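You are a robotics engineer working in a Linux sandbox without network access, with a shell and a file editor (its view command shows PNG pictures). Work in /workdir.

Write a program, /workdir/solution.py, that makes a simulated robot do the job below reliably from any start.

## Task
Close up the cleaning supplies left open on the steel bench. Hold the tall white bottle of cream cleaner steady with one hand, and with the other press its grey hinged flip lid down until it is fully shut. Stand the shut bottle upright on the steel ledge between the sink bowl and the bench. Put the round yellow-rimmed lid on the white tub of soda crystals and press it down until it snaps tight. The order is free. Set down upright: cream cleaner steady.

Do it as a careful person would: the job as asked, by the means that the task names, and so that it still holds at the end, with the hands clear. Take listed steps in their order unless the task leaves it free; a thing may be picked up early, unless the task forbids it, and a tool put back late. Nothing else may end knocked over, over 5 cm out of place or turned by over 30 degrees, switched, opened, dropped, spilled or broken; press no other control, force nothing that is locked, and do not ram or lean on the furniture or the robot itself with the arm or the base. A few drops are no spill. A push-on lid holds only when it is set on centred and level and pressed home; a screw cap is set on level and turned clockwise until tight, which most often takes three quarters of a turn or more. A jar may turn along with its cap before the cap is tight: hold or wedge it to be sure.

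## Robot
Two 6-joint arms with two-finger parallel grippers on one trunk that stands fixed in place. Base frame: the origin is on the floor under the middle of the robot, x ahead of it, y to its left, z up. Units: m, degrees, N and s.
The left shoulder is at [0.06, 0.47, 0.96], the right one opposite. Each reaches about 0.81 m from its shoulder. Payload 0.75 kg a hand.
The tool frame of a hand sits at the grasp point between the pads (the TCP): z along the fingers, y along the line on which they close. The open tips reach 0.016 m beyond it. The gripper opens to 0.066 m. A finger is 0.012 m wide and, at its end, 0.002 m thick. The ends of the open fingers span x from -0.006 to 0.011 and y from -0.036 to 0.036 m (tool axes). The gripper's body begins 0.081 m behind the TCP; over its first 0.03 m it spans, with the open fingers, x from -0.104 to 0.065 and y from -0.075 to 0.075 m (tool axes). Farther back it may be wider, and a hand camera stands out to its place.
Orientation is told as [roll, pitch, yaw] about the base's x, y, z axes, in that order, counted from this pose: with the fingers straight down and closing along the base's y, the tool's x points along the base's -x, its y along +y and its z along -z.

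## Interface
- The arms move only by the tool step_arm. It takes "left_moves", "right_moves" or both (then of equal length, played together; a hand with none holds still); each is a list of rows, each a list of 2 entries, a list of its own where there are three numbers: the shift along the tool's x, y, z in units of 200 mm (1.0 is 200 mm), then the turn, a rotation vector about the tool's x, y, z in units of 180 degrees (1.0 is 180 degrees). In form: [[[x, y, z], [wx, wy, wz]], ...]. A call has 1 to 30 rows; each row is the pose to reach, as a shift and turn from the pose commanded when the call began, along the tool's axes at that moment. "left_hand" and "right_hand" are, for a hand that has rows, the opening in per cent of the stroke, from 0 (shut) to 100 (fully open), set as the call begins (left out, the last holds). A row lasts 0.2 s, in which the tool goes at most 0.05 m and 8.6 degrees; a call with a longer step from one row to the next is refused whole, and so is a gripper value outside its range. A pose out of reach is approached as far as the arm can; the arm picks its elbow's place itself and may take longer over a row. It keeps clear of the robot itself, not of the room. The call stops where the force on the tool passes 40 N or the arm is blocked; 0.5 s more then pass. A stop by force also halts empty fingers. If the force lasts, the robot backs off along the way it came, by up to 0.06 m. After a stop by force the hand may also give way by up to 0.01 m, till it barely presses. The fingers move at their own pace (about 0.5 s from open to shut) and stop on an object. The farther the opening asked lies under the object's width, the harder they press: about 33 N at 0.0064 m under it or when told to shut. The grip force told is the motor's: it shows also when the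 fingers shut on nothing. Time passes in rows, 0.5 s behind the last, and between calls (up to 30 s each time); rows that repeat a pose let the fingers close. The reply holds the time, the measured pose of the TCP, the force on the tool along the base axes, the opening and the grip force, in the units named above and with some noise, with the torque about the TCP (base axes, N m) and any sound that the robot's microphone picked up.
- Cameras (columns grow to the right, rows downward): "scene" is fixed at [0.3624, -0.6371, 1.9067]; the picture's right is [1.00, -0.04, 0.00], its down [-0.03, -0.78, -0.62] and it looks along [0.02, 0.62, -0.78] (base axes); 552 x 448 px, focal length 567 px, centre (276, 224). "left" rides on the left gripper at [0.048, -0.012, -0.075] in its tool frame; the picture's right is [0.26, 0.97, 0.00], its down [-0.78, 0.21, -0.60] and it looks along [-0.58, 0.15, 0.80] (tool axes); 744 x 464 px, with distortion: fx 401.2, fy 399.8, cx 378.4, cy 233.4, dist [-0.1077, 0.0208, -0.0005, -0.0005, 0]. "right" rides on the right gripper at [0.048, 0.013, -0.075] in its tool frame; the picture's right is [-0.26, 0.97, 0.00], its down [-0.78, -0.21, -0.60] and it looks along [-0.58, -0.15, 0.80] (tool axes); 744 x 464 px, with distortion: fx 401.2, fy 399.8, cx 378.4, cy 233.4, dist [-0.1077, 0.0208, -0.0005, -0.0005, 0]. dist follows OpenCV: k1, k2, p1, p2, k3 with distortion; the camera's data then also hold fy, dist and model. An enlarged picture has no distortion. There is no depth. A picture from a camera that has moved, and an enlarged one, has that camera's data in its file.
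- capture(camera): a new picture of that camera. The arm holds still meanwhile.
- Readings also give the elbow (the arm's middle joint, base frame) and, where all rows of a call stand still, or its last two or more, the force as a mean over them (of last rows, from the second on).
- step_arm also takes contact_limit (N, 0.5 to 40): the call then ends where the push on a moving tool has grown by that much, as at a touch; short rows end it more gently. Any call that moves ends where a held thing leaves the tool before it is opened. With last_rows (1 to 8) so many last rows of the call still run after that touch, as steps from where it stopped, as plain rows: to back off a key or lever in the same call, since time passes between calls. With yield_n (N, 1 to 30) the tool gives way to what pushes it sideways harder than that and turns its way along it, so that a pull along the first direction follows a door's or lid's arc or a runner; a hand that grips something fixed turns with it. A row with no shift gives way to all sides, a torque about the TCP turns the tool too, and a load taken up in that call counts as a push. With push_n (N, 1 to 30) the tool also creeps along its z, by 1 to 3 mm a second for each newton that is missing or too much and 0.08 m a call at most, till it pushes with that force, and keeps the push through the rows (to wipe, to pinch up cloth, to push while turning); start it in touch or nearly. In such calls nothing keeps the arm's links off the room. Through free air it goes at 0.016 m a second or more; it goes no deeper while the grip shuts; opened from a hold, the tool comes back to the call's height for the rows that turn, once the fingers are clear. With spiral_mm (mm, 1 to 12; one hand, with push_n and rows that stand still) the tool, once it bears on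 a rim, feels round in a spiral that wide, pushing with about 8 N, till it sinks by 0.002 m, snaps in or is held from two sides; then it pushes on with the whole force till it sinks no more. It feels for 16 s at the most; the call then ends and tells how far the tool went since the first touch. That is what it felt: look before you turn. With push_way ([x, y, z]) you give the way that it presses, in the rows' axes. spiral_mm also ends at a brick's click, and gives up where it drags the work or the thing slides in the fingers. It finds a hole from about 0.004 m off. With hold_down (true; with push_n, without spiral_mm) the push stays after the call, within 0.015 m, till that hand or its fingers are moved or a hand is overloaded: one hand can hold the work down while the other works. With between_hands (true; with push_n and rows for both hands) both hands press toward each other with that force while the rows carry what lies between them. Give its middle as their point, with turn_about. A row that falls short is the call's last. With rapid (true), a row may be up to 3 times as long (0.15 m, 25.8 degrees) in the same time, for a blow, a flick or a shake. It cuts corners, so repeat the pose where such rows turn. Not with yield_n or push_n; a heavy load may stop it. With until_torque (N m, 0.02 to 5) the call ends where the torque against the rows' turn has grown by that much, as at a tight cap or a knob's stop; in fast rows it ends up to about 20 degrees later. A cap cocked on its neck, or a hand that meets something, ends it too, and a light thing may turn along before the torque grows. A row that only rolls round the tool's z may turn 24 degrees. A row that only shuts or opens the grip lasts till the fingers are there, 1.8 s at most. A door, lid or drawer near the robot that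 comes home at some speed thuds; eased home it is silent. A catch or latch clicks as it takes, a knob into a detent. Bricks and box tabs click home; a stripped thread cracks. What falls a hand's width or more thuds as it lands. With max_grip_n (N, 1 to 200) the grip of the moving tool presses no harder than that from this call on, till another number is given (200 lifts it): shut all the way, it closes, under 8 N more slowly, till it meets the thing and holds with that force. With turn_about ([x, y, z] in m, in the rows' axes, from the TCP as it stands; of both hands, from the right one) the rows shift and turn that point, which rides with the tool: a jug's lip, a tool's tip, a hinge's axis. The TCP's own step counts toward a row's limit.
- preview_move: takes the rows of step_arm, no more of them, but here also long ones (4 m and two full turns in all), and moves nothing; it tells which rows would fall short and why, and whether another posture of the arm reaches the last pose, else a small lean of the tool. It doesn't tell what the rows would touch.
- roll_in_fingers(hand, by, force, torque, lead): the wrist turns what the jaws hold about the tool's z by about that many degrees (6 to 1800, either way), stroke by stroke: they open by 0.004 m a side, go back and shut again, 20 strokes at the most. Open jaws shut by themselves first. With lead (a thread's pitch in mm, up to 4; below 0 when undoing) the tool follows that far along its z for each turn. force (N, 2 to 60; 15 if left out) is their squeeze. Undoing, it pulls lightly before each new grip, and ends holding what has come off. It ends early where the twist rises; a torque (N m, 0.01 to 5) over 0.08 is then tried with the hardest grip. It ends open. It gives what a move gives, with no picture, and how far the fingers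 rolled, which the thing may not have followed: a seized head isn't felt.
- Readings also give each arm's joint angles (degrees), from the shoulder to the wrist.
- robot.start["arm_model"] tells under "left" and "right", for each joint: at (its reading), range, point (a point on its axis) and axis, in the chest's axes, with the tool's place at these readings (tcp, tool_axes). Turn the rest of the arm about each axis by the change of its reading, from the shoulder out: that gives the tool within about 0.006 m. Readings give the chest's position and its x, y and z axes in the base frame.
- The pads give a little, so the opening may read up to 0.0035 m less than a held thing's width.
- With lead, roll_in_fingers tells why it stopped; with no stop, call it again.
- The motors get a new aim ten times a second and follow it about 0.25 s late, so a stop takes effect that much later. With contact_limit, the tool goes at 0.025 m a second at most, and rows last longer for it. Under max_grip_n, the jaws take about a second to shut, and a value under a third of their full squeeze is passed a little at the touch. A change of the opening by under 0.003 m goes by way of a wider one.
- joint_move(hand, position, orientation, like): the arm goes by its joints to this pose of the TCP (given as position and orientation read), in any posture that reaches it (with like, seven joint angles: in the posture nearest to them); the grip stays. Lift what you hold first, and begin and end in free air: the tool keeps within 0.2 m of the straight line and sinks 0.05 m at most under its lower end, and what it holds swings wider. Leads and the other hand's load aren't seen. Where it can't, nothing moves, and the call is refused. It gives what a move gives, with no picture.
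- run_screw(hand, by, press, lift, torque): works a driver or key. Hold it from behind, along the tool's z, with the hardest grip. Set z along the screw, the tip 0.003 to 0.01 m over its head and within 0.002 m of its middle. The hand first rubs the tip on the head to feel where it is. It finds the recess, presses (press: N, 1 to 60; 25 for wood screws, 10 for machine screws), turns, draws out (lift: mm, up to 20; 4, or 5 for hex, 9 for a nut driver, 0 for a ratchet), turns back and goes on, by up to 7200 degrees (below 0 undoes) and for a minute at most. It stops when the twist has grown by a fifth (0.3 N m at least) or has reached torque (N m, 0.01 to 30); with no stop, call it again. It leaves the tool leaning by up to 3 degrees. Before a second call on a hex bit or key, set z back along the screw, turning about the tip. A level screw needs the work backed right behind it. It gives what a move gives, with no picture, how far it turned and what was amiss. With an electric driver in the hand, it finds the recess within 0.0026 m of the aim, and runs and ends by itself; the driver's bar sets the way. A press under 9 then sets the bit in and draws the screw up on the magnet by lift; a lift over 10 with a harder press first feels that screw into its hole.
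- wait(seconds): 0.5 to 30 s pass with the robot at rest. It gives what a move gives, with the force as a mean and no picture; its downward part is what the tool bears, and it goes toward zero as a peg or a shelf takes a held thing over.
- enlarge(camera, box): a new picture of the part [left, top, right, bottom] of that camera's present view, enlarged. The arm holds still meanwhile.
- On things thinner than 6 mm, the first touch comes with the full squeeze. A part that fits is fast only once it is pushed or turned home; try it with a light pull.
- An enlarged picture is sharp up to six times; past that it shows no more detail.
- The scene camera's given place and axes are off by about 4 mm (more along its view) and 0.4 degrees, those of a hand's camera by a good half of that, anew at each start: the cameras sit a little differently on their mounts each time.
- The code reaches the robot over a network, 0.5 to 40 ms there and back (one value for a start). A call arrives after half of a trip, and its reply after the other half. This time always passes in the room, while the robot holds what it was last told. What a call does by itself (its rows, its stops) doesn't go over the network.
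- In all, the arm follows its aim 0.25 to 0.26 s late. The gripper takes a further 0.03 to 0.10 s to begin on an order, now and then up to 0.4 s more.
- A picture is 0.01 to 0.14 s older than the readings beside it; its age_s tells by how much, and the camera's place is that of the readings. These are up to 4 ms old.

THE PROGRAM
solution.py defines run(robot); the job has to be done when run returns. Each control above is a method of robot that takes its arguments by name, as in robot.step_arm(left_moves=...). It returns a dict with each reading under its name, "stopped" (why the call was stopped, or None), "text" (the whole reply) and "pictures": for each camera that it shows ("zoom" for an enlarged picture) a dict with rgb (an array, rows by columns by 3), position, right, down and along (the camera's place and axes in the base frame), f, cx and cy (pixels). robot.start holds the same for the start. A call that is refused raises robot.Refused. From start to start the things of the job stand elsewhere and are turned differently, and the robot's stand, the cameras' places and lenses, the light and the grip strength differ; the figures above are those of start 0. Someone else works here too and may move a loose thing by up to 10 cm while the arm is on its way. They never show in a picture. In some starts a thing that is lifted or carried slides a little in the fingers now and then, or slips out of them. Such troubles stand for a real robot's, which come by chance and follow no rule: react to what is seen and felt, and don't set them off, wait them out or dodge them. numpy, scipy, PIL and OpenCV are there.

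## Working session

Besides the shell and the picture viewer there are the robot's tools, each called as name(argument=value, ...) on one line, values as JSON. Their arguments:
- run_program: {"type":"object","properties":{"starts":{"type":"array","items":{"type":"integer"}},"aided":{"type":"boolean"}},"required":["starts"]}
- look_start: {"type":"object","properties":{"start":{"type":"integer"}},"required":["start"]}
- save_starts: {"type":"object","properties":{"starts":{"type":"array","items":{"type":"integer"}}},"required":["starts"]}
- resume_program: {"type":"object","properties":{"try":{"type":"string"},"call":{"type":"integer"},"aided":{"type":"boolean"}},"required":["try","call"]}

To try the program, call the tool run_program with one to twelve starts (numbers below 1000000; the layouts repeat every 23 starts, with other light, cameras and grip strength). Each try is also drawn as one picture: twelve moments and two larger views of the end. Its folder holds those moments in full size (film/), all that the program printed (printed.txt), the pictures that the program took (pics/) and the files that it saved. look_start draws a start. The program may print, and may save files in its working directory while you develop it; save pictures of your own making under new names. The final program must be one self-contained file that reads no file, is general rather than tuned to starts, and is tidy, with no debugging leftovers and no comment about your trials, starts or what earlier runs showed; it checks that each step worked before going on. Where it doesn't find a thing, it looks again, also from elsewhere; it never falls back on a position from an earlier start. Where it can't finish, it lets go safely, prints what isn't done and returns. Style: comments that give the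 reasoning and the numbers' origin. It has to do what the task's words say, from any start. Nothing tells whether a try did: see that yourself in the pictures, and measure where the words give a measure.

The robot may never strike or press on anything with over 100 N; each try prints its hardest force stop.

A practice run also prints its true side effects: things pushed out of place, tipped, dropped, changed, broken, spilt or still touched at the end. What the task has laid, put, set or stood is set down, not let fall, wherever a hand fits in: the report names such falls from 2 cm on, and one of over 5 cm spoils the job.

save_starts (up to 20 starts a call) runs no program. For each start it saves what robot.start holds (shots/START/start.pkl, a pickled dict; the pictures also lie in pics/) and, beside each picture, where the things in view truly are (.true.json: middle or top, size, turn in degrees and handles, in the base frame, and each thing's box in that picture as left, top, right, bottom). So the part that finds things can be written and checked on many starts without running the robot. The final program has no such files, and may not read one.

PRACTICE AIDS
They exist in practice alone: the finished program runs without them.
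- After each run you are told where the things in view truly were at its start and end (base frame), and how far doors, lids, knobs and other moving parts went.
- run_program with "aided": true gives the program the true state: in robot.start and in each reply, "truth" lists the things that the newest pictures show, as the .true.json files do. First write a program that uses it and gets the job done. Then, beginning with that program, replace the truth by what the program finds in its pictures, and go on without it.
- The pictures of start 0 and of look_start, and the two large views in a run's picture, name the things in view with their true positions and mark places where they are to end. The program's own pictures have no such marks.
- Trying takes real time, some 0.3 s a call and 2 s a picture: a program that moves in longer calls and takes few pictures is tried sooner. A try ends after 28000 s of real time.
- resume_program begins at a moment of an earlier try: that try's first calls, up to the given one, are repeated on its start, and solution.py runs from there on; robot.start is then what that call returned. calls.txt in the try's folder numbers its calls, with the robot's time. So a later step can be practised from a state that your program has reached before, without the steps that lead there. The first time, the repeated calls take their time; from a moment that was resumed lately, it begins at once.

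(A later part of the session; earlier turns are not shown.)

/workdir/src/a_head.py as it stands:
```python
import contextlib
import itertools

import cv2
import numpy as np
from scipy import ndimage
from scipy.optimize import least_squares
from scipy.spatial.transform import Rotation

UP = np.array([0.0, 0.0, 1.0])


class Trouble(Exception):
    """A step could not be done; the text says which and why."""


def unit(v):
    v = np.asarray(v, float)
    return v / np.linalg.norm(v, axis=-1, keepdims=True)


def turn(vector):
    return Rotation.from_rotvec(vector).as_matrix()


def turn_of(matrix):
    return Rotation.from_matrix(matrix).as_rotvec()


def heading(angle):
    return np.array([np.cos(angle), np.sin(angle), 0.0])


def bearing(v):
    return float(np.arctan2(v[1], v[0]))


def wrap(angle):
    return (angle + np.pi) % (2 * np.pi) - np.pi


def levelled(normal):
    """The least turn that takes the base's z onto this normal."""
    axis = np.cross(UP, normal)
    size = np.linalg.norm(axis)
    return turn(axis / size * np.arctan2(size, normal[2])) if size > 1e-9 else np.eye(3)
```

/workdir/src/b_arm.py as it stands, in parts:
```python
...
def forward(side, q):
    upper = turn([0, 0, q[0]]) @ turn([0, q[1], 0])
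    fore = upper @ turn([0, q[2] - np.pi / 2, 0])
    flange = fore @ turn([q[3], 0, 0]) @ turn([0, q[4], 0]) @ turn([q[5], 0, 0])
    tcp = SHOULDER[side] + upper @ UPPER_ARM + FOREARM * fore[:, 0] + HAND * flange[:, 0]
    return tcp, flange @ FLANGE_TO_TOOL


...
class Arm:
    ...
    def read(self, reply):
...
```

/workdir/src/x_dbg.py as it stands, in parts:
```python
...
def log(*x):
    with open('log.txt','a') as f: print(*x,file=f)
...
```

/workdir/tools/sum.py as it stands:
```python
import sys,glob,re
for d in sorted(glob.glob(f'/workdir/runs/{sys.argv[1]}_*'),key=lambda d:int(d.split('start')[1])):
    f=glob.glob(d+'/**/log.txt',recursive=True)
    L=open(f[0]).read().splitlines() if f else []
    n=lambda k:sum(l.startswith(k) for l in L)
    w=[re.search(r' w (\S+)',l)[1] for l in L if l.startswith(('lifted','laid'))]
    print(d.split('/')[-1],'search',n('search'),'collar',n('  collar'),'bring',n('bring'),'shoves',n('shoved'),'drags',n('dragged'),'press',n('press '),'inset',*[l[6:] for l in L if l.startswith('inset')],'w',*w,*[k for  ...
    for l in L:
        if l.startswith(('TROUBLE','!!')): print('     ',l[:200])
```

```bash
cd /workdir && python tools/sum.py 041; grep -E "^(grip left|carry left|down left|stands|lifted|laid|pinched|  gap)" runs/041_start51/log.txt | sed -E 's/ q \[[^]]*\]//' | cut -c1-140; grep -h stands runs/041_*/log.txt
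```

```text
041_start40 search 1 collar 9 bring 0 shoves 3 drags 0 press 5 inset 135 17 w 0.0057 0.0057 click snap
041_start41 search 1 collar 15 bring 1 shoves 2 drags 0 press 1 inset 132 15 w 0.0051 0.0055 click snap
041_start44 search 1 collar 10 bring 0 shoves 3 drags 0 press 1 inset 131 16 w 0.0062 0.0063 click snap
041_start47 search 1 collar 9 bring 0 shoves 2 drags 0 press 1 inset 130 18 w 0.0056 0.0057 click snap
041_start51 search 1 collar 10 bring 0 shoves 2 drags 0 press 2 inset 132 17 w 0.0043 0.0043 click snap
grip left [0.3847 0.0612 1.1622] c-p [-1. -1.  8.] F [-4.  8.  0.] w 0.0329  
carry left [0.3843 0.0595 1.1762] c-p [-6.  9. 41.] F [  2.  -3. -15.] w 0.031   14
carry left [0.3798 0.292  1.1808] c-p [-6.  4. 17.] F [11. -9. -0.] w 0.031   19
carry left [0.678  0.2915 1.1789] c-p [-2.  2. 25.] F [-23.   6. -16.] w 0.031   17
down left [0.6795 0.2937 1.156 ] c-p [-3.  0.  5.] F [12. -4. 11.] w 0.0309   1.1421999999999999
stands [ -6. -21.  -5.] [-0.0395 -0.1401  0.9893] 0.0
pinched right [ 0.3037 -0.2618  0.8932] c-p [0. 2. 1.] F [-1. -5.  6.] w 0.0124  heard: click
lifted right [ 0.3763 -0.2744  1.049 ] c-p [ 2. -1. 15.] F [ 0. -0. -9.] w 0.0043  heard: click
  gap 46.2 miss [-12.    9.7   0. ]
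  gap 25.2 miss [-0.4  0.6  0. ]
  gap 13.8 miss [-0.4  0.4  0. ]
laid right [ 0.3433 -0.0896  1.0032] c-p [ 1.  0. -0.] F [-0.  2.  6.] w 0.0043  heard: click
stands [ 9. 12. -7.] [0.0167 0.0537 0.9984] 0.0
stands [3. 0. 7.] [0.0044 0.0115 0.9999] 0.0
stands [ 4.  0. -5.] [0.0018 0.0065 1.    ] 0.0
stands [ -3. -12.  -2.] [-0.0319 -0.0591  0.9977] 0.0
stands [ -6. -21.  -5.] [-0.0395 -0.1401  0.9893] 0.0
```

run_program(starts=[52,53,54,55,56,57,58,59,60,61,62,63])

```text
start 52: the program ran to its end; ended at 168 s after 102 calls; force stops 0; side effects: none; picture: runs/042_start52/film.png
truly, at the start (base frame, m): cream cleaner bottle middle [0.417, -0.013, 1.036], turned 132.0 degrees; cream cleaner flip lid middle [0.415, -0.025, 1.193], turned to 50.0 degrees (shut 0.0, open 165.0); sink ledge top [0.64, 0.195, 0.88], turned -90.0 degrees; soda crystals tub middle [0.395, -0.143, 0.942], turned -94.0 degrees; lid middle [0.42, -0.33, 0.893], turned -90.0 degrees; dish brush middle [0.628, -0.53, 0.908], turned 86.0 degrees; teaspoon middle [0.58, -0.635, 0.895], turned -88.0 degrees
truly, at the end (base frame, m): cream cleaner bottle middle [0.627, 0.186, 1.028], turned 174.0 degrees; cream cleaner flip lid middle [0.627, 0.186, 1.177], turned to -0.0 degrees (shut 0.0, open 165.0); sink ledge top [0.64, 0.195, 0.88], turned -90.0 degrees; soda crystals tub middle [0.398, -0.142, 0.942], turned -94.0 degrees; teaspoon middle [0.58, -0.635, 0.895], turned -88.0 degrees
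truly, parts that move: cream cleaner flip lid turns from 0 (shut) to 165 (open) degrees: 50 at the start, -0 to 50 on the way, -0 at the end; dish soap dispenser push pad slides from 0 (shut) to 12 (open) mm: -0 at the start, -0 to -0 on the way, -0 at the end; spray trigger turns from 0 (shut) to 20 (open) degrees: -0 at the start, -0 to -0 on the way, -0 at the end; tap spout turns from -55 (shut) to 55 (open) degrees: 0 at the start, 0 to 0 on the way, 0 at the end; glasswasher program dial turns from 0 (shut) to 240 (open) degrees: 0 at the start, 0 to 0 on the way, 0 at the end; top drawer slides from 0 (shut) to 420 (open) mm: 0 at the start, 0 to 0 on the way, 0 at the end; glasswasher start button slides from 0 (shut) to 2 (open) mm: -0 at the start, -0 to -0 on the way, -0 at the end
All done.

start 53: the program ran to its end; ended at 195 s after 123 calls; force stops 0; side effects: none; picture: runs/042_start53/film.png
truly, at the start (base frame, m): cream cleaner bottle middle [0.485, 0.039, 1.036], turned 76.0 degrees; cream cleaner flip lid middle [0.474, 0.034, 1.193], turned to 50.0 degrees (shut 0.0, open 165.0); sink ledge top [0.69, 0.195, 0.88], turned -90.0 degrees; soda crystals tub middle [0.512, -0.161, 0.942], turned -109.0 degrees; lid middle [0.47, -0.33, 0.893], turned -90.0 degrees
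truly, at the end (base frame, m): cream cleaner bottle middle [0.683, 0.2, 1.028], turned 95.0 degrees; cream cleaner flip lid middle [0.683, 0.2, 1.177], turned to -0.0 degrees (shut 0.0, open 165.0); soda crystals tub middle [0.515, -0.159, 0.942], turned -109.0 degrees
truly, parts that move: cream cleaner flip lid turns from 0 (shut) to 165 (open) degrees: 50 at the start, -0 to 50 on the way, -0 at the end; dish soap dispenser push pad slides from 0 (shut) to 12 (open) mm: -0 at the start, -0 to -0 on the way, -0 at the end; spray trigger turns from 0 (shut) to 20 (open) degrees: -0 at the start, -0 to -0 on the way, -0 at the end; tap spout turns from -55 (shut) to 55 (open) degrees: 0 at the start, 0 to 0 on the way, 0 at the end; glasswasher start button slides from 0 (shut) to 2 (open) mm: -0 at the start, -0 to -0 on the way, -0 at the end; glasswasher program dial turns from 0 (shut) to 240 (open) degrees: 0 at the start, 0 to 0 on the way, 0 at the end; top drawer slides from 0 (shut) to 420 (open) mm: 0 at the start, 0 to 0 on the way, 0 at the end
All done.

start 54: the program ran to its end; ended at 224 s after 136 calls; force stops 0; side effects: none; picture: runs/042_start54/film.png
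truly, at the start (base frame, m): cream cleaner bottle middle [0.526, 0.044, 1.036], turned -58.0 degrees; cream cleaner flip lid middle [0.53, 0.056, 1.193], turned to 50.0 degrees (shut 0.0, open 165.0); sink ledge top [0.69, 0.245, 0.88], turned -90.0 degrees; soda crystals tub middle [0.464, -0.12, 0.942], turned 132.0 degrees; lid middle [0.47, -0.28, 0.893], turned -90.0 degrees; teaspoon middle [0.63, -0.585, 0.895], turned -88.0 degrees
truly, at the end (base frame, m): cream cleaner bottle middle [0.68, 0.236, 1.028], turned -36.0 degrees; cream cleaner flip lid middle [0.68, 0.235, 1.177], turned to -0.0 degrees (shut 0.0, open 165.0); soda crystals tub middle [0.467, -0.119, 0.942], turned 132.0 degrees
truly, parts that move: cream cleaner flip lid turns from 0 (shut) to 165 (open) degrees: 50 at the start, -0 to 50 on the way, -0 at the end; dish soap dispenser push pad slides from 0 (shut) to 12 (open) mm: -0 at the start, -0 to -0 on the way, -0 at the end; tap spout turns from -55 (shut) to 55 (open) degrees: 0 at the start, 0 to 0 on the way, 0 at the end; spray trigger turns from 0 (shut) to 20 (open) degrees: -0 at the start, -0 to -0 on the way, -0 at the end; glasswasher start button slides from 0 (shut) to 2 (open) mm: -0 at the start, -0 to -0 on the way, -0 at the end; top drawer slides from 0 (shut) to 420 (open) mm: 0 at the start, 0 to 0 on the way, 0 at the end; glasswasher program dial turns from 0 (shut) to 240 (open) degrees: 0 at the start, 0 to 0 on the way, 0 at the end
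All done.

start 55: the program ran to its end; ended at 198 s after 123 calls; force stops 0; side effects: none; picture: runs/042_start55/film.png
truly, at the start (base frame, m): cream cleaner bottle middle [0.401, 0.096, 1.036], turned 52.0 degrees; cream cleaner flip lid middle [0.389, 0.096, 1.193], turned to 50.0 degrees (shut 0.0, open 165.0); sink ledge top [0.64, 0.245, 0.88], turned -90.0 degrees; soda crystals tub middle [0.411, -0.128, 0.942], turned 105.0 degrees; lid middle [0.42, -0.28, 0.893], turned -90.0 degrees; teaspoon middle [0.58, -0.585, 0.895], turned -88.0 degrees; dish brush middle [0.628, -0.48, 0.908], turned 86.0 degrees
truly, at the end (base frame, m): cream cleaner bottle middle [0.649, 0.234, 1.028], turned 91.0 degrees; cream cleaner flip lid middle [0.649, 0.234, 1.177], turned to -0.0 degrees (shut 0.0, open 165.0); soda crystals tub middle [0.417, -0.128, 0.942], turned 105.0 degrees; teaspoon middle [0.58, -0.585, 0.895], turned -88.0 degrees
truly, parts that move: cream cleaner flip lid turns from 0 (shut) to 165 (open) degrees: 50 at the start, -0 to 50 on the way, -0 at the end; dish soap dispenser push pad slides from 0 (shut) to 12 (open) mm: -0 at the start, -0 to -0 on the way, -0 at the end; spray trigger turns from 0 (shut) to 20 (open) degrees: -0 at the start, -0 to -0 on the way, -0 at the end; tap spout turns from -55 (shut) to 55 (open) degrees: 0 at the start, 0 to 0 on the way, 0 at the end; glasswasher program dial turns from 0 (shut) to 240 (open) degrees: 0 at the start, 0 to 0 on the way, 0 at the end; top drawer slides from 0 (shut) to 420 (open) mm: 0 at the start, 0 to 0 on the way, 0 at the end; glasswasher start button slides from 0 (shut) to 2 (open) mm: -0 at the start, -0 to -0 on the way, -0 at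 the end
All done.

start 56: the program ran to its end; ended at 191 s after 129 calls; force stops 0; side effects: none; picture: runs/042_start56/film.png
truly, at the start (base frame, m): cream cleaner bottle middle [0.488, 0.036, 1.036], turned -82.0 degrees; cream cleaner flip lid middle [0.497, 0.045, 1.193], turned to 50.0 degrees (shut 0.0, open 165.0); sink ledge top [0.64, 0.245, 0.88], turned -90.0 degrees; soda crystals tub middle [0.444, -0.114, 0.942], turned -66.0 degrees; lid middle [0.42, -0.28, 0.893], turned -90.0 degrees; teaspoon middle [0.58, -0.585, 0.895], turned -88.0 degrees; dish brush middle [0.628, -0.48, 0.908], turned 86.0 degrees
truly, at the end (base frame, m): cream cleaner bottle middle [0.658, 0.244, 1.028], turned -51.0 degrees; cream cleaner flip lid middle [0.658, 0.244, 1.177], turned to -0.0 degrees (shut 0.0, open 165.0); soda crystals tub middle [0.446, -0.114, 0.942], turned -66.0 degrees; teaspoon middle [0.58, -0.585, 0.895], turned -88.0 degrees
truly, parts that move: cream cleaner flip lid turns from 0 (shut) to 165 (open) degrees: 50 at the start, -0 to 50 on the way, -0 at the end; dish soap dispenser push pad slides from 0 (shut) to 12 (open) mm: -0 at the start, -0 to -0 on the way, -0 at the end; tap lever turns from 0 (shut) to 38 (open) degrees: 0 at the start, 0 to 0 on the way, 0 at the end; tap spout turns from -55 (shut) to 55 (open) degrees: 0 at the start, 0 to 0 on the way, 0 at the end; spray trigger turns from 0 (shut) to 20 (open) degrees: -0 at the start, -0 to -0 on the way, -0 at the end; top drawer slides from 0 (shut) to 420 (open) mm: 0 at the start, 0 to 0 on the way, 0 at the end; glasswasher start button slides from 0 (shut) to 2 (open) mm: -0 at the start, -0 to -0 on the way, -0 at the end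; glasswasher power button slides from 0 (shut) to 2 (open) mm: -0 at the start, -0 to -0 on the way, -0 at the end
All done.

start 57: the program ran to its end; ended at 154 s after 102 calls; force stops 0; side effects: none; picture: runs/042_start57/film.png
truly, at the start (base frame, m): cream cleaner bottle middle [0.401, 0.042, 1.036], turned -23.0 degrees; cream cleaner flip lid middle [0.398, 0.054, 1.193], turned to 50.0 degrees (shut 0.0, open 165.0); sink ledge top [0.69, 0.195, 0.88], turned -90.0 degrees; soda crystals tub middle [0.46, -0.155, 0.942], turned -79.0 degrees; lid middle [0.47, -0.33, 0.893], turned -90.0 degrees
truly, at the end (base frame, m): cream cleaner bottle middle [0.683, 0.197, 1.028], turned -2.0 degrees; cream cleaner flip lid middle [0.683, 0.196, 1.177], turned to -0.0 degrees (shut 0.0, open 165.0); soda crystals tub middle [0.464, -0.154, 0.942], turned -79.0 degrees
truly, parts that move: cream cleaner flip lid turns from 0 (shut) to 165 (open) degrees: 50 at the start, -0 to 50 on the way, -0 at the end; dish soap dispenser push pad slides from 0 (shut) to 12 (open) mm: -0 at the start, -0 to -0 on the way, -0 at the end; spray trigger turns from 0 (shut) to 20 (open) degrees: -0 at the start, -0 to -0 on the way, -0 at the end; tap lever turns from 0 (shut) to 38 (open) degrees: 0 at the start, 0 to 0 on the way, 0 at the end; tap spout turns from -55 (shut) to 55 (open) degrees: 0 at the start, 0 to 0 on the way, 0 at the end; glasswasher start button slides from 0 (shut) to 2 (open) mm: -0 at the start, -0 to -0 on the way, -0 at the end; glasswasher program dial turns from 0 (shut) to 240 (open) degrees: 0 at the start, 0 to 0 on the way, 0 at the end; top drawer slides from 0 (shut) to 420 (open) mm: 0 at the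 start, 0 to 0 on the way, 0 at the end
All done.

start 58: the program ran to its end; ended at 196 s after 117 calls; force stops 0; side effects: none; picture: runs/042_start58/film.png
truly, at the start (base frame, m): cream cleaner bottle middle [0.275, -0.08, 1.036], turned 152.0 degrees; cream cleaner flip lid middle [0.277, -0.092, 1.193], turned to 50.0 degrees (shut 0.0, open 165.0); sink ledge top [0.59, 0.245, 0.88], turned -90.0 degrees; soda crystals tub middle [0.418, -0.121, 0.942], turned -100.0 degrees; lid middle [0.37, -0.28, 0.893], turned -90.0 degrees; teaspoon middle [0.53, -0.585, 0.895], turned -88.0 degrees; dish brush middle [0.578, -0.48, 0.908], turned 86.0 degrees
truly, at the end (base frame, m): cream cleaner bottle middle [0.593, 0.257, 1.028], turned -166.0 degrees; cream cleaner flip lid middle [0.593, 0.257, 1.177], turned to -0.0 degrees (shut 0.0, open 165.0); soda crystals tub middle [0.422, -0.122, 0.942], turned -100.0 degrees; teaspoon middle [0.53, -0.585, 0.895], turned -88.0 degrees; cereal bowl middle [0.585, -0.73, 0.922], turned -90.0 degrees
truly, parts that move: cream cleaner flip lid turns from 0 (shut) to 165 (open) degrees: 50 at the start, -0 to 50 on the way, -0 at the end; dish soap dispenser push pad slides from 0 (shut) to 12 (open) mm: -0 at the start, -0 to -0 on the way, -0 at the end; spray trigger turns from 0 (shut) to 20 (open) degrees: -0 at the start, -0 to -0 on the way, -0 at the end; tap spout turns from -55 (shut) to 55 (open) degrees: 0 at the start, 0 to 0 on the way, 0 at the end
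All done.

start 59: the program ran to its end; ended at 269 s after 189 calls; force stops 0; side effects: none; picture: runs/042_start59/film.png
truly, at the start (base frame, m): cream cleaner bottle middle [0.419, 0.114, 1.036], turned 131.0 degrees; cream cleaner flip lid middle [0.417, 0.102, 1.193], turned to 50.0 degrees (shut 0.0, open 165.0); soda crystals tub middle [0.372, -0.075, 0.942], turned 40.0 degrees; teaspoon middle [0.53, -0.535, 0.895], turned -88.0 degrees; lid middle [0.37, -0.23, 0.893], turned -90.0 degrees; dish brush middle [0.578, -0.43, 0.908], turned 86.0 degrees; cereal bowl middle [0.585, -0.68, 0.922], turned -90.0 degrees
truly, at the end (base frame, m): cream cleaner bottle middle [0.602, 0.279, 1.028], turned 140.0 degrees; cream cleaner flip lid middle [0.602, 0.28, 1.177], turned to -0.0 degrees (shut 0.0, open 165.0); sink ledge top [0.59, 0.295, 0.88], turned -90.0 degrees; soda crystals tub middle [0.395, -0.08, 0.942], turned 42.0 degrees; teaspoon middle [0.53, -0.535, 0.895], turned -88.0 degrees; cereal bowl middle [0.585, -0.68, 0.922], turned -90.0 degrees
truly, parts that move: cream cleaner flip lid turns from 0 (shut) to 165 (open) degrees: 50 at the start, -0 to 50 on the way, -0 at the end; dish soap dispenser push pad slides from 0 (shut) to 12 (open) mm: -0 at the start, -0 to -0 on the way, -0 at the end; spray trigger turns from 0 (shut) to 20 (open) degrees: -0 at the start, -0 to -0 on the way, -0 at the end; tap spout turns from -55 (shut) to 55 (open) degrees: 0 at the start, 0 to 0 on the way, 0 at the end; glasswasher program dial turns from 0 (shut) to 240 (open) degrees: 0 at the start, 0 to 0 on the way, 0 at the end; top drawer slides from 0 (shut) to 420 (open) mm: 0 at the start, 0 to 0 on the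 way, 0 at the end
close_bottle: the bottle slipped out of the fingers
close_bottle: the bottle slipped out of the fingers
All done.

start 60: the program ran to its end; ended at 171 s after 111 calls; force stops 0; side effects: none; picture: runs/042_start60/film.png
truly, at the start (base frame, m): cream cleaner bottle middle [0.348, 0.087, 1.036], turned 91.0 degrees; cream cleaner flip lid middle [0.338, 0.079, 1.193], turned to 50.0 degrees (shut 0.0, open 165.0); sink ledge top [0.64, 0.245, 0.88], turned -90.0 degrees; soda crystals tub middle [0.471, -0.056, 0.942], turned -77.0 degrees; lid middle [0.42, -0.28, 0.893], turned -90.0 degrees; teaspoon middle [0.58, -0.585, 0.895], turned -88.0 degrees; dish brush middle [0.628, -0.48, 0.908], turned 86.0 degrees
truly, at the end (base frame, m): cream cleaner bottle middle [0.643, 0.235, 1.028], turned 133.0 degrees; cream cleaner flip lid middle [0.643, 0.236, 1.177], turned to -0.0 degrees (shut 0.0, open 165.0); soda crystals tub middle [0.471, -0.056, 0.942], turned -77.0 degrees; teaspoon middle [0.58, -0.585, 0.895], turned -88.0 degrees
truly, parts that move: cream cleaner flip lid turns from 0 (shut) to 165 (open) degrees: 50 at the start, -0 to 50 on the way, -0 at the end; dish soap dispenser push pad slides from 0 (shut) to 12 (open) mm: -0 at the start, -0 to -0 on the way, -0 at the end; spray trigger turns from 0 (shut) to 20 (open) degrees: -0 at the start, -0 to -0 on the way, -0 at the end; tap lever turns from 0 (shut) to 38 (open) degrees: 0 at the start, 0 to 0 on the way, 0 at the end; tap spout turns from -55 (shut) to 55 (open) degrees: 0 at the start, 0 to 0 on the way, 0 at the end; glasswasher program dial turns from 0 (shut) to 240 (open) degrees: 0 at the start, 0 to 0 on the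 way, 0 at the end
All done.

start 61: the program ran to its end; ended at 182 s after 124 calls; force stops 0; side effects: none; picture: runs/042_start61/film.png
truly, at the start (base frame, m): cream cleaner bottle middle [0.389, 0.092, 1.036], turned -158.0 degrees; cream cleaner flip lid middle [0.4, 0.086, 1.193], turned to 50.0 degrees (shut 0.0, open 165.0); sink ledge top [0.64, 0.295, 0.88], turned -90.0 degrees; soda crystals tub middle [0.352, -0.087, 0.942], turned 79.0 degrees; lid middle [0.42, -0.23, 0.893], turned -90.0 degrees; teaspoon middle [0.58, -0.535, 0.895], turned -88.0 degrees; dish brush middle [0.628, -0.43, 0.908], turned 86.0 degrees
truly, at the end (base frame, m): cream cleaner bottle middle [0.655, 0.279, 1.028], turned -130.0 degrees; cream cleaner flip lid middle [0.654, 0.279, 1.177], turned to -0.0 degrees (shut 0.0, open 165.0); sink ledge top [0.64, 0.295, 0.88], turned -90.0 degrees; soda crystals tub middle [0.357, -0.086, 0.942], turned 79.0 degrees; teaspoon middle [0.58, -0.535, 0.895], turned -88.0 degrees
truly, parts that move: cream cleaner flip lid turns from 0 (shut) to 165 (open) degrees: 50 at the start, -0 to 50 on the way, -0 at the end; dish soap dispenser push pad slides from 0 (shut) to 12 (open) mm: -0 at the start, -0 to -0 on the way, -0 at the end; spray trigger turns from 0 (shut) to 20 (open) degrees: -0 at the start, -0 to -0 on the way, -0 at the end; tap spout turns from -55 (shut) to 55 (open) degrees: 0 at the start, 0 to 0 on the way, 0 at the end; glasswasher start button slides from 0 (shut) to 2 (open) mm: -0 at the start, -0 to -0 on the way, -0 at the end; glasswasher program dial turns from 0 (shut) to 240 (open) degrees: 0 at the start, 0 to 0 on the way, 0 at the end; glasswasher power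 button slides from 0 (shut) to 2 (open) mm: -0 at the start, -0 to -0 on the way, -0 at the end
All done.

start 62: the program ran to its end; ended at 171 s after 102 calls; force stops 0; side effects: none; picture: runs/042_start62/film.png
truly, at the start (base frame, m): cream cleaner bottle middle [0.404, 0.059, 1.036], turned 3.0 degrees; cream cleaner flip lid middle [0.396, 0.068, 1.193], turned to 50.0 degrees (shut 0.0, open 165.0); sink ledge top [0.59, 0.295, 0.88], turned -90.0 degrees; soda crystals tub middle [0.39, -0.053, 0.942], turned 162.0 degrees; teaspoon middle [0.53, -0.535, 0.895], turned -88.0 degrees; lid middle [0.37, -0.23, 0.893], turned -90.0 degrees; dish brush middle [0.578, -0.43, 0.908], turned 86.0 degrees; cereal bowl middle [0.585, -0.68, 0.922], turned -90.0 degrees
truly, at the end (base frame, m): cream cleaner bottle middle [0.597, 0.297, 1.028], turned 44.0 degrees; cream cleaner flip lid middle [0.597, 0.297, 1.177], turned to -0.0 degrees (shut 0.0, open 165.0); sink ledge top [0.59, 0.295, 0.88], turned -90.0 degrees; soda crystals tub middle [0.39, -0.053, 0.942], turned 162.0 degrees; teaspoon middle [0.53, -0.535, 0.895], turned -88.0 degrees; cereal bowl middle [0.585, -0.68, 0.922], turned -90.0 degrees
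truly, parts that move: cream cleaner flip lid turns from 0 (shut) to 165 (open) degrees: 50 at the start, -0 to 50 on the way, -0 at the end; dish soap dispenser push pad slides from 0 (shut) to 12 (open) mm: -0 at the start, -0 to -0 on the way, -0 at the end; spray trigger turns from 0 (shut) to 20 (open) degrees: -0 at the start, -0 to -0 on the way, -0 at the end; tap lever turns from 0 (shut) to 38 (open) degrees: 0 at the start, 0 to 0 on the way, 0 at the end; tap spout turns from -55 (shut) to 55 (open) degrees: 0 at the start, 0 to 0 on the way, 0 at the end
All done.

start 63: the program ran to its end; ended at 163 s after 103 calls; force stops 0; side effects: none; picture: runs/042_start63/film.png
truly, at the start (base frame, m): cream cleaner bottle middle [0.432, -0.069, 1.036], turned 80.0 degrees; cream cleaner flip lid middle [0.421, -0.075, 1.193], turned to 50.0 degrees (shut 0.0, open 165.0); sink ledge top [0.69, 0.195, 0.88], turned -90.0 degrees; soda crystals tub middle [0.471, -0.201, 0.942], turned 88.0 degrees; lid middle [0.47, -0.33, 0.893], turned -90.0 degrees
truly, at the end (base frame, m): cream cleaner bottle middle [0.692, 0.216, 1.028], turned 113.0 degrees; cream cleaner flip lid middle [0.692, 0.217, 1.177], turned to -0.0 degrees (shut 0.0, open 165.0); sink ledge top [0.69, 0.195, 0.88], turned -90.0 degrees; soda crystals tub middle [0.473, -0.2, 0.942], turned 88.0 degrees; folding stool middle [0.099, 0.612, 0.518], turned -90.0 degrees
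truly, parts that move: cream cleaner flip lid turns from 0 (shut) to 165 (open) degrees: 50 at the start, -0 to 50 on the way, -0 at the end; dish soap dispenser push pad slides from 0 (shut) to 12 (open) mm: -0 at the start, -0 to -0 on the way, -0 at the end; spray trigger turns from 0 (shut) to 20 (open) degrees: -0 at the start, -0 to -0 on the way, -0 at the end; tap spout turns from -55 (shut) to 55 (open) degrees: 0 at the start, 0 to 0 on the way, 0 at the end; glasswasher start button slides from 0 (shut) to 2 (open) mm: -0 at the start, -0 to -0 on the way, -0 at the end; glasswasher program dial turns from 0 (shut) to 240 (open) degrees: 0 at the start, 0 to 0 on the way, 0 at the end
All done.
```

```bash
cd /workdir; python tools/sum.py 042; grep -h stands runs/042_*/log.txt; sed -E 's/ q \[[^]]*\]//' runs/042_start59/log.txt | grep -v "spot\|match" | cut -c1-170
```

```text
042_start52 search 1 collar 9 bring 0 shoves 2 drags 0 press 1 inset 133 16 w 0.0056 0.0057 click snap
042_start53 search 1 collar 14 bring 1 shoves 2 drags 0 press 2 inset 137 13 w 0.0055 0.0055 click snap
042_start54 search 1 collar 14 bring 1 shoves 3 drags 0 press 2 inset 132 39 9 w 0.0054 0.0055 click snap
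042_start55 search 1 collar 14 bring 1 shoves 2 drags 0 press 2 inset 132 19 w 0.0057 0.0057 click snap
042_start56 search 1 collar 14 bring 1 shoves 2 drags 0 press 2 inset 131 17 w 0.0054 0.0054 click snap
042_start57 search 1 collar 9 bring 0 shoves 2 drags 0 press 2 inset 133 18 w 0.0055 0.0055 click snap
042_start58 search 1 collar 10 bring 0 shoves 3 drags 0 press 2 inset 132 18 w 0.0056 0.0057 click snap
042_start59 search 3 collar 24 bring 1 shoves 3 drags 0 press 4 inset 131 14 w 0.006 0.0059 click snap
      !! ['stopped in row 12 (left hand): the held thing left the tool; the commanded pose is now the measured one']
      TROUBLE close_bottle: Trouble('the bottle slipped out of the fingers')
      TROUBLE close_bottle: Trouble('the bottle slipped out of the fingers')
042_start60 search 1 collar 10 bring 0 shoves 2 drags 0 press 3 inset 130 17 w 0.0051 0.0052 click snap
042_start61 search 1 collar 14 bring 1 shoves 2 drags 0 press 1 inset 138 18 w 0.0058 0.0059 click snap
042_start62 search 1 collar 9 bring 0 shoves 2 drags 0 press 1 inset 133 14 w 0.0056 0.0056 click snap
042_start63 search 1 collar 9 bring 0 shoves 2 drags 0 press 1 inset 135 14 w 0.005 0.005 click snap
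stands [-2.  1.  0.] [0.0109 0.022  0.9997] 0.0
stands [ 1. -0. -5.] [-0.0234 -0.0542  0.9983] 0.0
stands [ 3. -2.  8.] [-0.0027 -0.0069  1.    ] 0.0
stands [ 4.  3. -3.] [0.0137 0.0403 0.9991] 0.0
stands [ 4. -3.  1.] [0.003  0.0072 1.    ] 0.0
stands [ 8.  8. -8.] [0.0208 0.0597 0.998 ] 0.0
stands [-12.  -2.   2.] [-0.0459 -0.0922  0.9947] 0.0
stands [-1. -9. -5.] [-0.0064 -0.0153  0.9999] 0.0
stands [ 4. 11.  2.] [0.0105 0.0336 0.9994] 0.0
stands [ 5. -8. -3.] [-0.0179 -0.0486  0.9987] 0.0
stands [ 2. -3.  3.] [-0.0074 -0.0227  0.9997] 0.0
stands [ 9. 13. -7.] [0.012  0.0463 0.9989] 0.0
edges [0.248] [0.6321]
ledge [0.603 0.288 0.88 ]
search -52 [0.4159 0.1236 1.1574]
  collar left [0.4175 0.1137 1.1527] in tool [-38.2  -5.1 172.4]
tub 0.96 (array([ 0.3756, -0.0813,  0.9906]), array([-0.0061, -0.0058,  1.    ]))
bring to [0.3875 0.0637 1.1527] tub [ 0.3756 -0.0813  0.9906]
  collar left [0.4196 0.1141 1.1576] in tool [-37.7   0.3 161.5]
  collar left [0.4183 0.1111 1.1572] in tool [ 2.3 -5.1 62. ]
  collar left [0.4162 0.1122 1.1568] in tool [  6.2 -15.6  61.9]
  collar left [0.4188 0.1102 1.1579] in tool [-0.1 -0.4 22.2]
grip left [0.4153 0.1135 1.1614] c-p [ 0.  0. 10.] F [-7.  6. -0.] w 0.0333  
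carry left [0.4158 0.112  1.1778] c-p [-6.  8. 38.] F [ -2.  -1. -17.] w 0.0333   16
carry left [0.3848 0.0691 1.1789] c-p [-2. -1. 20.] F [ -9.  15. -15.] w 0.0333   18
down left [0.3829 0.0674 1.1611] c-p [0. 2. 2.] F [ 3. -6.  8.] w 0.0333   1.1494
  collar left [0.387  0.0694 1.1557] in tool [-30.    6.9 159.1]
  collar right [0.3862 0.0779 1.1766] in tool [-55.7   6.  157.8]
  collar right [0.3782 0.0733 1.1722] in tool [ 7.2  2.8 54.7]
  collar right [0.3672 0.0593 1.1738] in tool [13.7 -4.6 37.5]
  collar right [0.3775 0.0699 1.1724] in tool [-1.1  9.  76.4]
  collar right [0.3755 0.0725 1.1728] in tool [ -3.7 -19.9  76.1]
  collar left [0.3852 0.0646 1.1569] in tool [-2.4 -4.7 63.3]
  collar left [0.3862 0.0656 1.1568] in tool [ -1.3 -15.3  63.2]
hinge -112.0 open 50.0 1.99 dip 20.0
  collar left [0.3858 0.0634 1.1579] in tool [-0.7 -0.1 21.4]
grip left [0.3825 0.0663 1.1617] c-p [ 0. -1. 10.] F [-5.  9. -0.] w 0.0331  
swept right [0.3706 0.0656 1.211 ] c-p [-1.  2.  9.] F [ -8. -16.  -8.] w 0.0001  heard: click
pressed right [0.3714 0.0637 1.2109] c-p [-4. -8. 20.] F [ 9. 19. 10.] w 0.0001  heard: click 0.4
carry left [0.3835 0.0645 1.1798] c-p [-7.  9. 38.] F [  0.   0. -16.] w 0.0329   18
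!! ['stopped in row 12 (left hand): the held thing left the tool; the commanded pose is now the measured one']
carry left [0.378  0.1564 1.1919] c-p [-1.  0.  2.] F [ 3. -0.  4.] w 0.0001 stopped in row 12 (left hand): the held thing left the tool; the commanded pose is now the me
TROUBLE close_bottle: Trouble('the bottle slipped out of the fingers')
search -52 [0.3909 0.1087 1.1545]
  collar left [0.393  0.1069 1.1556] in tool [-32.8  -1.2 165.6]
  collar left [0.3865 0.1013 1.1577] in tool [-1.1 -9.7 60.1]
  collar left [0.3871 0.1015 1.1572] in tool [ -1.1 -21.3  59.9]
  collar left [0.3882 0.101  1.1579] in tool [ 0.5  2.9 22.4]
grip left [0.3869 0.1066 1.1616] c-p [-0. -2. 10.] F [-7. 11. -1.] w 0.0313  
carry left [0.385  0.1092 1.1915] c-p [-3.  5. 24.] F [-1.  0. -6.] w 0.027   30
TROUBLE close_bottle: Trouble('the bottle slipped out of the fingers')
search -52 [0.3917 0.1104 1.1553]
  collar left [0.3919 0.1079 1.1543] in tool [-37.   -5.6 165.4]
  collar left [0.3871 0.1036 1.1576] in tool [-1.  -5.6 60.3]
  collar left [0.3869 0.1045 1.1568] in tool [ -0.4 -16.2  59.9]
  collar left [0.3868 0.1024 1.158 ] in tool [ 1.8  1.1 22.1]
grip left [0.3835 0.106  1.1627] c-p [ 0. -2.  9.] F [-5.  8. -0.] w 0.0315  
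carry left [0.3835 0.1053 1.1765] c-p [-5.  7. 39.] F [  1.  -2. -17.] w 0.0309   14
carry left [0.3782 0.2856 1.1773] c-p [-5.  4. 17.] F [ 12. -10.   2.] w 0.0309   15
carry left [0.5968 0.2835 1.1807] c-p [ 1.  2. 23.] F [-20.   6. -15.] w 0.0309   18
down left [0.5994 0.2824 1.1557] c-p [-3.  3.  0.] F [13. -6. 13.] w 0.0308   1.1427
  collar left [0.6028 0.2732 1.1495] in tool [ 2.3 -7.9 63.8]
  collar left [0.6015 0.274  1.1498] in tool [  6.5 -19.1  62.7]
stands [-1. -9. -5.] [-0.0064 -0.0153  0.9999] 0.0
tub 0.96 (array([ 0.3755, -0.0811,  0.9907]), array([-0.0057, -0.0047,  1.    ]))
  lid [ 0.3712 -0.2302  0.8932] [-3.   1.3] 240
edges [0.24] [0.4975]
inset 131
  lid [ 0.3676 -0.2247  0.8971] [-2.7 -1.2] 240
shoved right [ 0.3156 -0.2256  0.9084] c-p [-3. -0. 13.] F [10.  9.  2.] w 0.0397  heard: click [-113.   -0.   -0.]
  lid [ 0.2557 -0.2309  0.8947] [-2.6  1.3] 202
edges [0.242] [0.3489]
inset 14
  lid [ 0.2435 -0.2234  0.8906] [-0.3 -3.9] 232
  lid [ 0.2437 -0.2191  0.8919] [ 0.2 -4. ] 218
at rim right [ 0.1937 -0.2046  0.8946] c-p [-0. -1. 11.] F [-3.  9. -8.] w 0.036  heard: click [0.9 2.2 0.3]
pinched right [ 0.1948 -0.2045  0.8971] c-p [-1. -1.  9.] F [-1.  1. -0.] w 0.0117  heard: click
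lifted right [ 0.2693 -0.2182  1.053 ] c-p [-1. -4. 17.] F [-1. -0. -9.] w 0.006  heard: click
  sight 0.02 [(np.float64(0.8), array([0., 0.]))]
  watch: lid (array([-16.2, -29.9,  42.4]), array([11.8, -5.2]), 221)
  sight 0.02 [(np.float64(0.8), array([0., 0.]))]
  watch: lid (array([-15.8, -29.4,  42.3]), array([11.8, -5.2]), 221)
  gap 31.8 miss [ 10.7 -34.5   0. ]
  sight 0.02 [(np.float64(0.75), array([0., 0.]))]
  watch: lid (array([-28.2,   7.6,  40.9]), array([12.5, -5. ]), 221)
  gap 30.3 miss [-1.7  2.5  0. ]
  sight 0.02 [(np.float64(0.66), array([0., 1.]))]
  watch: lid (array([-26.2,   7.4,  24.6]), array([12.5, -5.3]), 221)
  gap 14.0 miss [0.3 2.4 0. ]
laid right [ 0.2862 -0.0306  1.0166] c-p [-4. -4.  7.] F [2. 2. 6.] w 0.0059  heard: click
  sight 0.02 [(np.float64(0.82), array([-1.,  1.]))]
  watch: lid (array([-30.5,   8. ,   3.7]), array([-8.2,  2.4]), 240)
  lid [ 0.3356 -0.0591  1.0012] [-10.9   1.1] 227
shoved right [ 0.3134 -0.0532  0.9996] c-p [ 7. -4. 13.] F [-11. -16.  -3.] w 0.03  heard: click [ 37. -10.  -0.]
  sight 0.02 [(np.float64(0.65), array([11., -1.]))]
  watch: lid (array([-8.8, -0.3,  4.8]), array([-5.7,  1.3]), 240)
  lid [ 0.3729 -0.0687  1.0034] [-7.9  0.6] 237
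press right [ 0.3801 -0.0673  1.023 ] c-p [-2. -7. 15.] F [10. 15. 11.] w 0.0  heard: click
press right [ 0.3806 -0.0654  1.0226] c-p [ -8.  -1. -15.] F [ 9.  6. 30.] w 0.0  heard: click
press right [ 0.3803 -0.0649  1.0228] c-p [ -8.  -1. -23.] F [10.  8. 38.] w 0.0  heard: click
  sight 0.02 [(np.float64(0.59), array([0., 1.]))]
  watch: lid (array([-8.5,  1.6,  4.8]), array([-5.6,  1.8]), 240)
  lid [ 0.373  -0.0674  1.003 ] [-7.8  1.1] 233
shoved right [ 0.3276 -0.0564  1.0048] c-p [ 5. -4. 13.] F [-10.  -6.  -0.] w 0.0001  heard: click [15. -4. -0.]
  sight 0.02 [(np.float64(0.66), array([12., -4.]))]
  watch: lid (array([ 1. , -2.1,  1.9]), array([0.1, 0.1]), 240)
  lid [ 0.3937 -0.0759  1.0009] [-1.9 -1.2] 228
press right [ 0.3964 -0.0743  1.0199] c-p [ 2. -8. -8.] F [ 0.  4. 23.] w 0.0  heard: clickheard: snap
  sight 0.02 [(np.float64(0.59), array([1., 1.]))]
  watch: lid (array([ 1.6, -1.5,  0.8]), array([0.1, 0.1]), 240)
```

View /workdir/runs/042_start59/film.png

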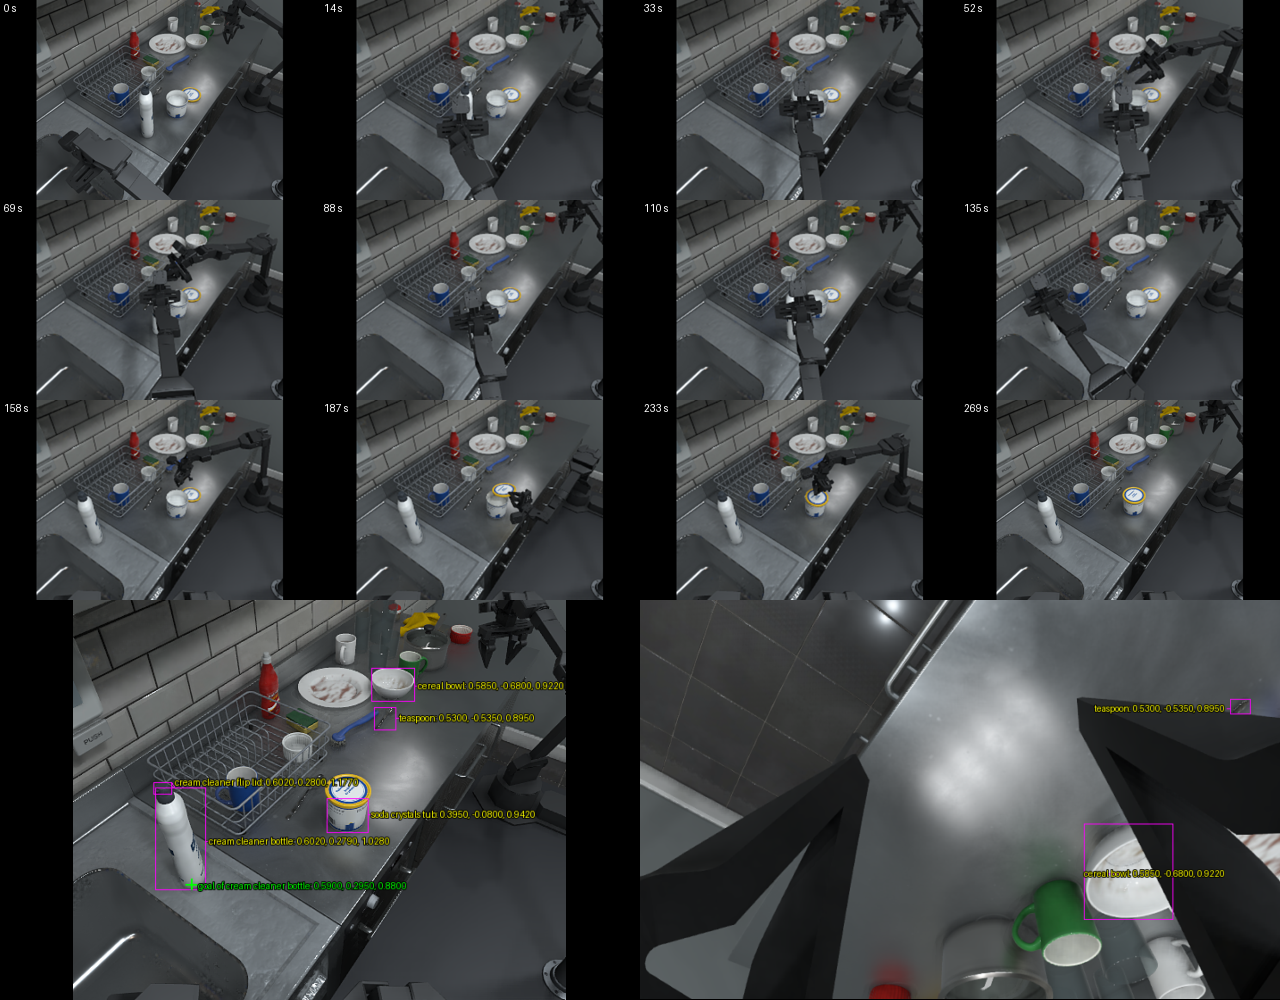

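```bash
cd /workdir && cat > tools/nudges.py <<'E'
import sys,glob,re,numpy as np
exec(open('/workdir/src/a_head.py').read()); exec(open('/workdir/src/b_arm.py').read().split('class Arm')[0])
def nums(s): return [float(x) for x in re.findall(r'-?\d+\.\d*|-?\d+',s)]
for d in sorted(sum((glob.glob(f'/workdir/runs/{r}_*') for r in sys.argv[1:]),[])):
    L=open(d+'/log.txt').read().splitlines()
    k=[i for i,l in enumerate(L) if l.startswith('laid')]
    if not k: continue
    out=[];L=L[k[0]:]
    for i,l in enumerate(L):
        if l.startswith('shoved'):
            q=np.radians(nums(re.search(r' q \[([^]]*)\]',l)[1])); dip=np.degrees(np.arcsin(-forward('right',q)[1][2,2]))
            s=next(x for x in L[i:] if x.startswith('  sight')); w=next(x for x in L[i:] if x.startswith('  watch'))
            mv=nums(re.search(r'array\(\[([^]]*)\]',s)[1]); a=re.findall(r'array\(\[([^]]*)\]',w)
            if len(a)<2: continue
            o,t=nums(a[0]),nums(a[1])
            out.append(f"dip{dip:.0f} tub{np.hypot(*mv):.0f} "+('SEAT' if np.hypot(*t)<2 else f"off({o[0]:.0f},{o[1]:.0f}) t{np.hypot(*t):.0f}"))
    print(d[-11:],' | '.join(out))
E
python tools/nudges.py 039 040 041 042
```

```text
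Traceback (most recent call last):
  File "/workdir/tools/nudges.py", line 12, in <module>
    s=next(x for x in L[i:] if x.startswith('  sight')); w=next(x for x in L[i:] if x.startswith('  watch'))
StopIteration
```

```bash
cd /workdir && sed -i "s/            s=next(x for x in L\[i:\] if x.startswith('  sight')); w=next(x for x in L\[i:\] if x.startswith('  watch'))/            s=next((x for x in L[i:] if x.startswith('  sight')),'array([0,0]'); w=next((x for x in L[i:] if x.startswith('  watch')),'')/" tools/nudges.py; python tools/nudges.py 040 041 042
```

```text
040_start40 dip75 tub4 SEAT
040_start41 dip75 tub12 off(-3,16) t8 | dip75 tub22 off(-12,28) t15 | dip75 tub27 off(-26,20) t14 | dip75 tub27 off(6,17) t8
040_start42 dip75 tub4 SEAT
040_start43 dip45 tub2 SEAT
040_start44 dip75 tub6 off(-5,7) t5 | dip75 tub1 SEAT
040_start45 dip75 tub6 SEAT
040_start46 dip56 tub3 SEAT
040_start47 dip76 tub2 off(2,0) t3
040_start48 dip75 tub10 off(-6,3) t6 | dip75 tub1 SEAT
040_start49 dip76 tub1 SEAT
040_start50 dip75 tub4 off(-2,-1) t4
040_start51 dip75 tub4 SEAT
041_start40 dip75 tub7 off(-8,7) t6 | dip75 tub6 SEAT
041_start41 dip75 tub4 SEAT
041_start44 dip75 tub5 off(-2,4) t5 | dip75 tub3 SEAT
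041_start47 dip76 tub4 SEAT
041_start51 dip75 tub3 SEAT
042_start52 dip75 tub4 SEAT
042_start53 dip65 tub1 SEAT
042_start54 dip65 tub2 SEAT
042_start55 dip75 tub6 off(-2,0) t3
042_start56 dip75 tub2 SEAT
042_start57 dip76 tub5 SEAT
042_start58 dip75 tub4 off(-1,5) t6 | dip65 tub4 SEAT
042_start59 dip75 tub11 off(-9,-0) t6 | dip76 tub13 SEAT
042_start60 dip45 tub2 SEAT
042_start61 dip76 tub5 off(-1,-1) t3
042_start62 dip66 tub1 SEAT
042_start63 dip75 tub3 SEAT
```

```bash
cd /workdir && sed -n '/^tub/,$p' runs/042_start54/log.txt | sed -E 's/ q \[[^]]*\]//' | grep -v "spot\|match\|collar\|left" | cut -c1-170 | head -32; for d in runs/04[012]_*; do echo "$(basename $d) $(grep -E '^(edges|inset)' $d/log.txt | sed -E 's/edges \[([^]]*)\].*/E\1/; s/inset /I/' | tr '\n' ' ')"; done
```

```text
tub 0.89 (array([ 0.4686, -0.1198,  0.9972]), array([-0.0029,  0.0051,  1.    ]))
bring to [0.4629 0.0065 1.1767] tub [ 0.4686 -0.1198  0.9972]
hinge 60.0 open 50.0 1.52 dip 24.0
swept right [ 0.4606 -0.0191  1.2044] c-p [-5. -8. 24.] F [15. 17. 10.] w 0.0001  heard: click
pressed right [ 0.4623 -0.017   1.2034] c-p [-2.  0. -8.] F [12. 11. 20.] w 0.0001  heard: click 1.9
stands [ 3. -2.  8.] [-0.0027 -0.0069  1.    ] 0.0
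tub 0.88 (array([ 0.4686, -0.1195,  0.9976]), array([-0.0014,  0.0052,  1.    ]))
  lid [ 0.4643 -0.2862  0.8982] [ 2.6 -3.6] 240
edges [0.332] [0.4442]
inset 132
  lid [ 0.4654 -0.2863  0.8931] [ 2.3 -4.9] 239
shoved right [ 0.4116 -0.286   0.9117] c-p [-0.  2. 11.] F [14.  8.  0.] w 0.0395  heard: click [-114.   -0.   -0.]
  lid [ 0.3713 -0.3102  0.8985] [ 2.6 -3.6] 240
edges [0.332] [0.4244]
inset 39
  lid [ 0.3706 -0.3129  0.8929] [ 2.9 -4.6] 232
shoved right [ 0.4085 -0.3124  0.9073] c-p [ 0.  1. 11.] F [12.  8. -1.] w 0.0396  heard: click [-21.  -0.  -0.]
  lid [ 0.3413 -0.3134  0.8981] [ 2.5 -3.6] 240
edges [0.33] [0.3111]
inset 9
  lid [ 0.3414 -0.3493  0.8896] [ 1.3 -1.4] 232
  lid [ 0.3447 -0.3499  0.8902] [ 1.  -1.5] 215
at rim right [ 0.2967 -0.3291  0.8931] c-p [1. 1. 4.] F [ 0. 10. -9.] w 0.0358  heard: click [-0.1 -0.1  0.5]
pinched right [ 0.2974 -0.3284  0.8963] c-p [ 1. -0.  1.] F [ 1.  9. -4.] w 0.012  heard: click
lifted right [ 0.3675 -0.3541  1.0535] c-p [ 1. -0. 12.] F [ -1.   1. -11.] w 0.0054  heard: click
  sight 0.02 [(np.float64(0.57), array([0., 1.]))]
  watch: lid (array([-30.5,  31.8,  67.2]), array([8.2, 1.1]), 227)
  sight 0.02 [(np.float64(0.56), array([-1.,  1.]))]
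  watch: lid (array([-30.3,  32.6,  67.4]), array([8.2, 1. ]), 226)
  gap 58.0 miss [-3.8 27.9  0. ]
  sight 0.02 [(np.float64(0.68), array([0., 1.]))]
  watch: lid (array([-25. ,   5.4,  63.5]), array([8.6, 1.3]), 226)
040_start40 E0.348 E0.332 I135 E0.332 I18 
040_start41 E0.232 E0.232 I133 E0.234 I17 
040_start42 E0.276 E0.288 I131 E0.274 I18 
040_start43 E0.284 E0.286 I136 E0.274 I14 
040_start44 E0.296 E0.288 I130 E0.27 I17 
040_start45 E0.278 E0.28 I131 E0.262 I15 
040_start46 E0.326 E0.336 I132 E I14 
040_start47 E0.24 E0.238 I133 E0.242 I17 
040_start48 E0.286 E0.29 I131 E0.274 I16 
040_start49 E0.24 E0.232 I133 E0.232 I15 
040_start50 E0.228 E0.238 I131 E0.238 I17 
040_start51 E0.328 E0.336 I131 E I18 
041_start40 E0.348 E0.332 I135 E0.332 I17 
041_start41 E0.228 E0.232 I132 E0.238 I15 
041_start44 E0.3 E0.288 I131 E0.27 I16 
041_start47 E0.24 E0.242 I130 E0.24 I18 
041_start51 E0.328 E0.334 I132 E I17 
042_start52 E0.276 E0.28 I133 E0.264 I16 
042_start53 E0.34 E0.33 I137 E0.332 I13 
042_start54 E0.32 E0.332 I132 E0.332 I39 E0.33 I9 
042_start55 E0.294 E0.292 I132 E0.284 I19 
042_start56 E0.298 E0.29 I131 E0.27 I17 
042_start57 E0.344 E0.336 I133 E0.334 I18 
042_start58 E0.24 E0.236 I132 E0.234 I18 
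042_start59 E0.248 E0.24 I131 E0.242 I14 
042_start60 E0.284 E0.284 I130 E0.268 I17 
042_start61 E0.296 E0.284 I138 E0.276 I18 
042_start62 E0.238 E0.236 I133 E0.236 I14 
042_start63 E0.352 E0.332 I135 E0.334 I14 
```

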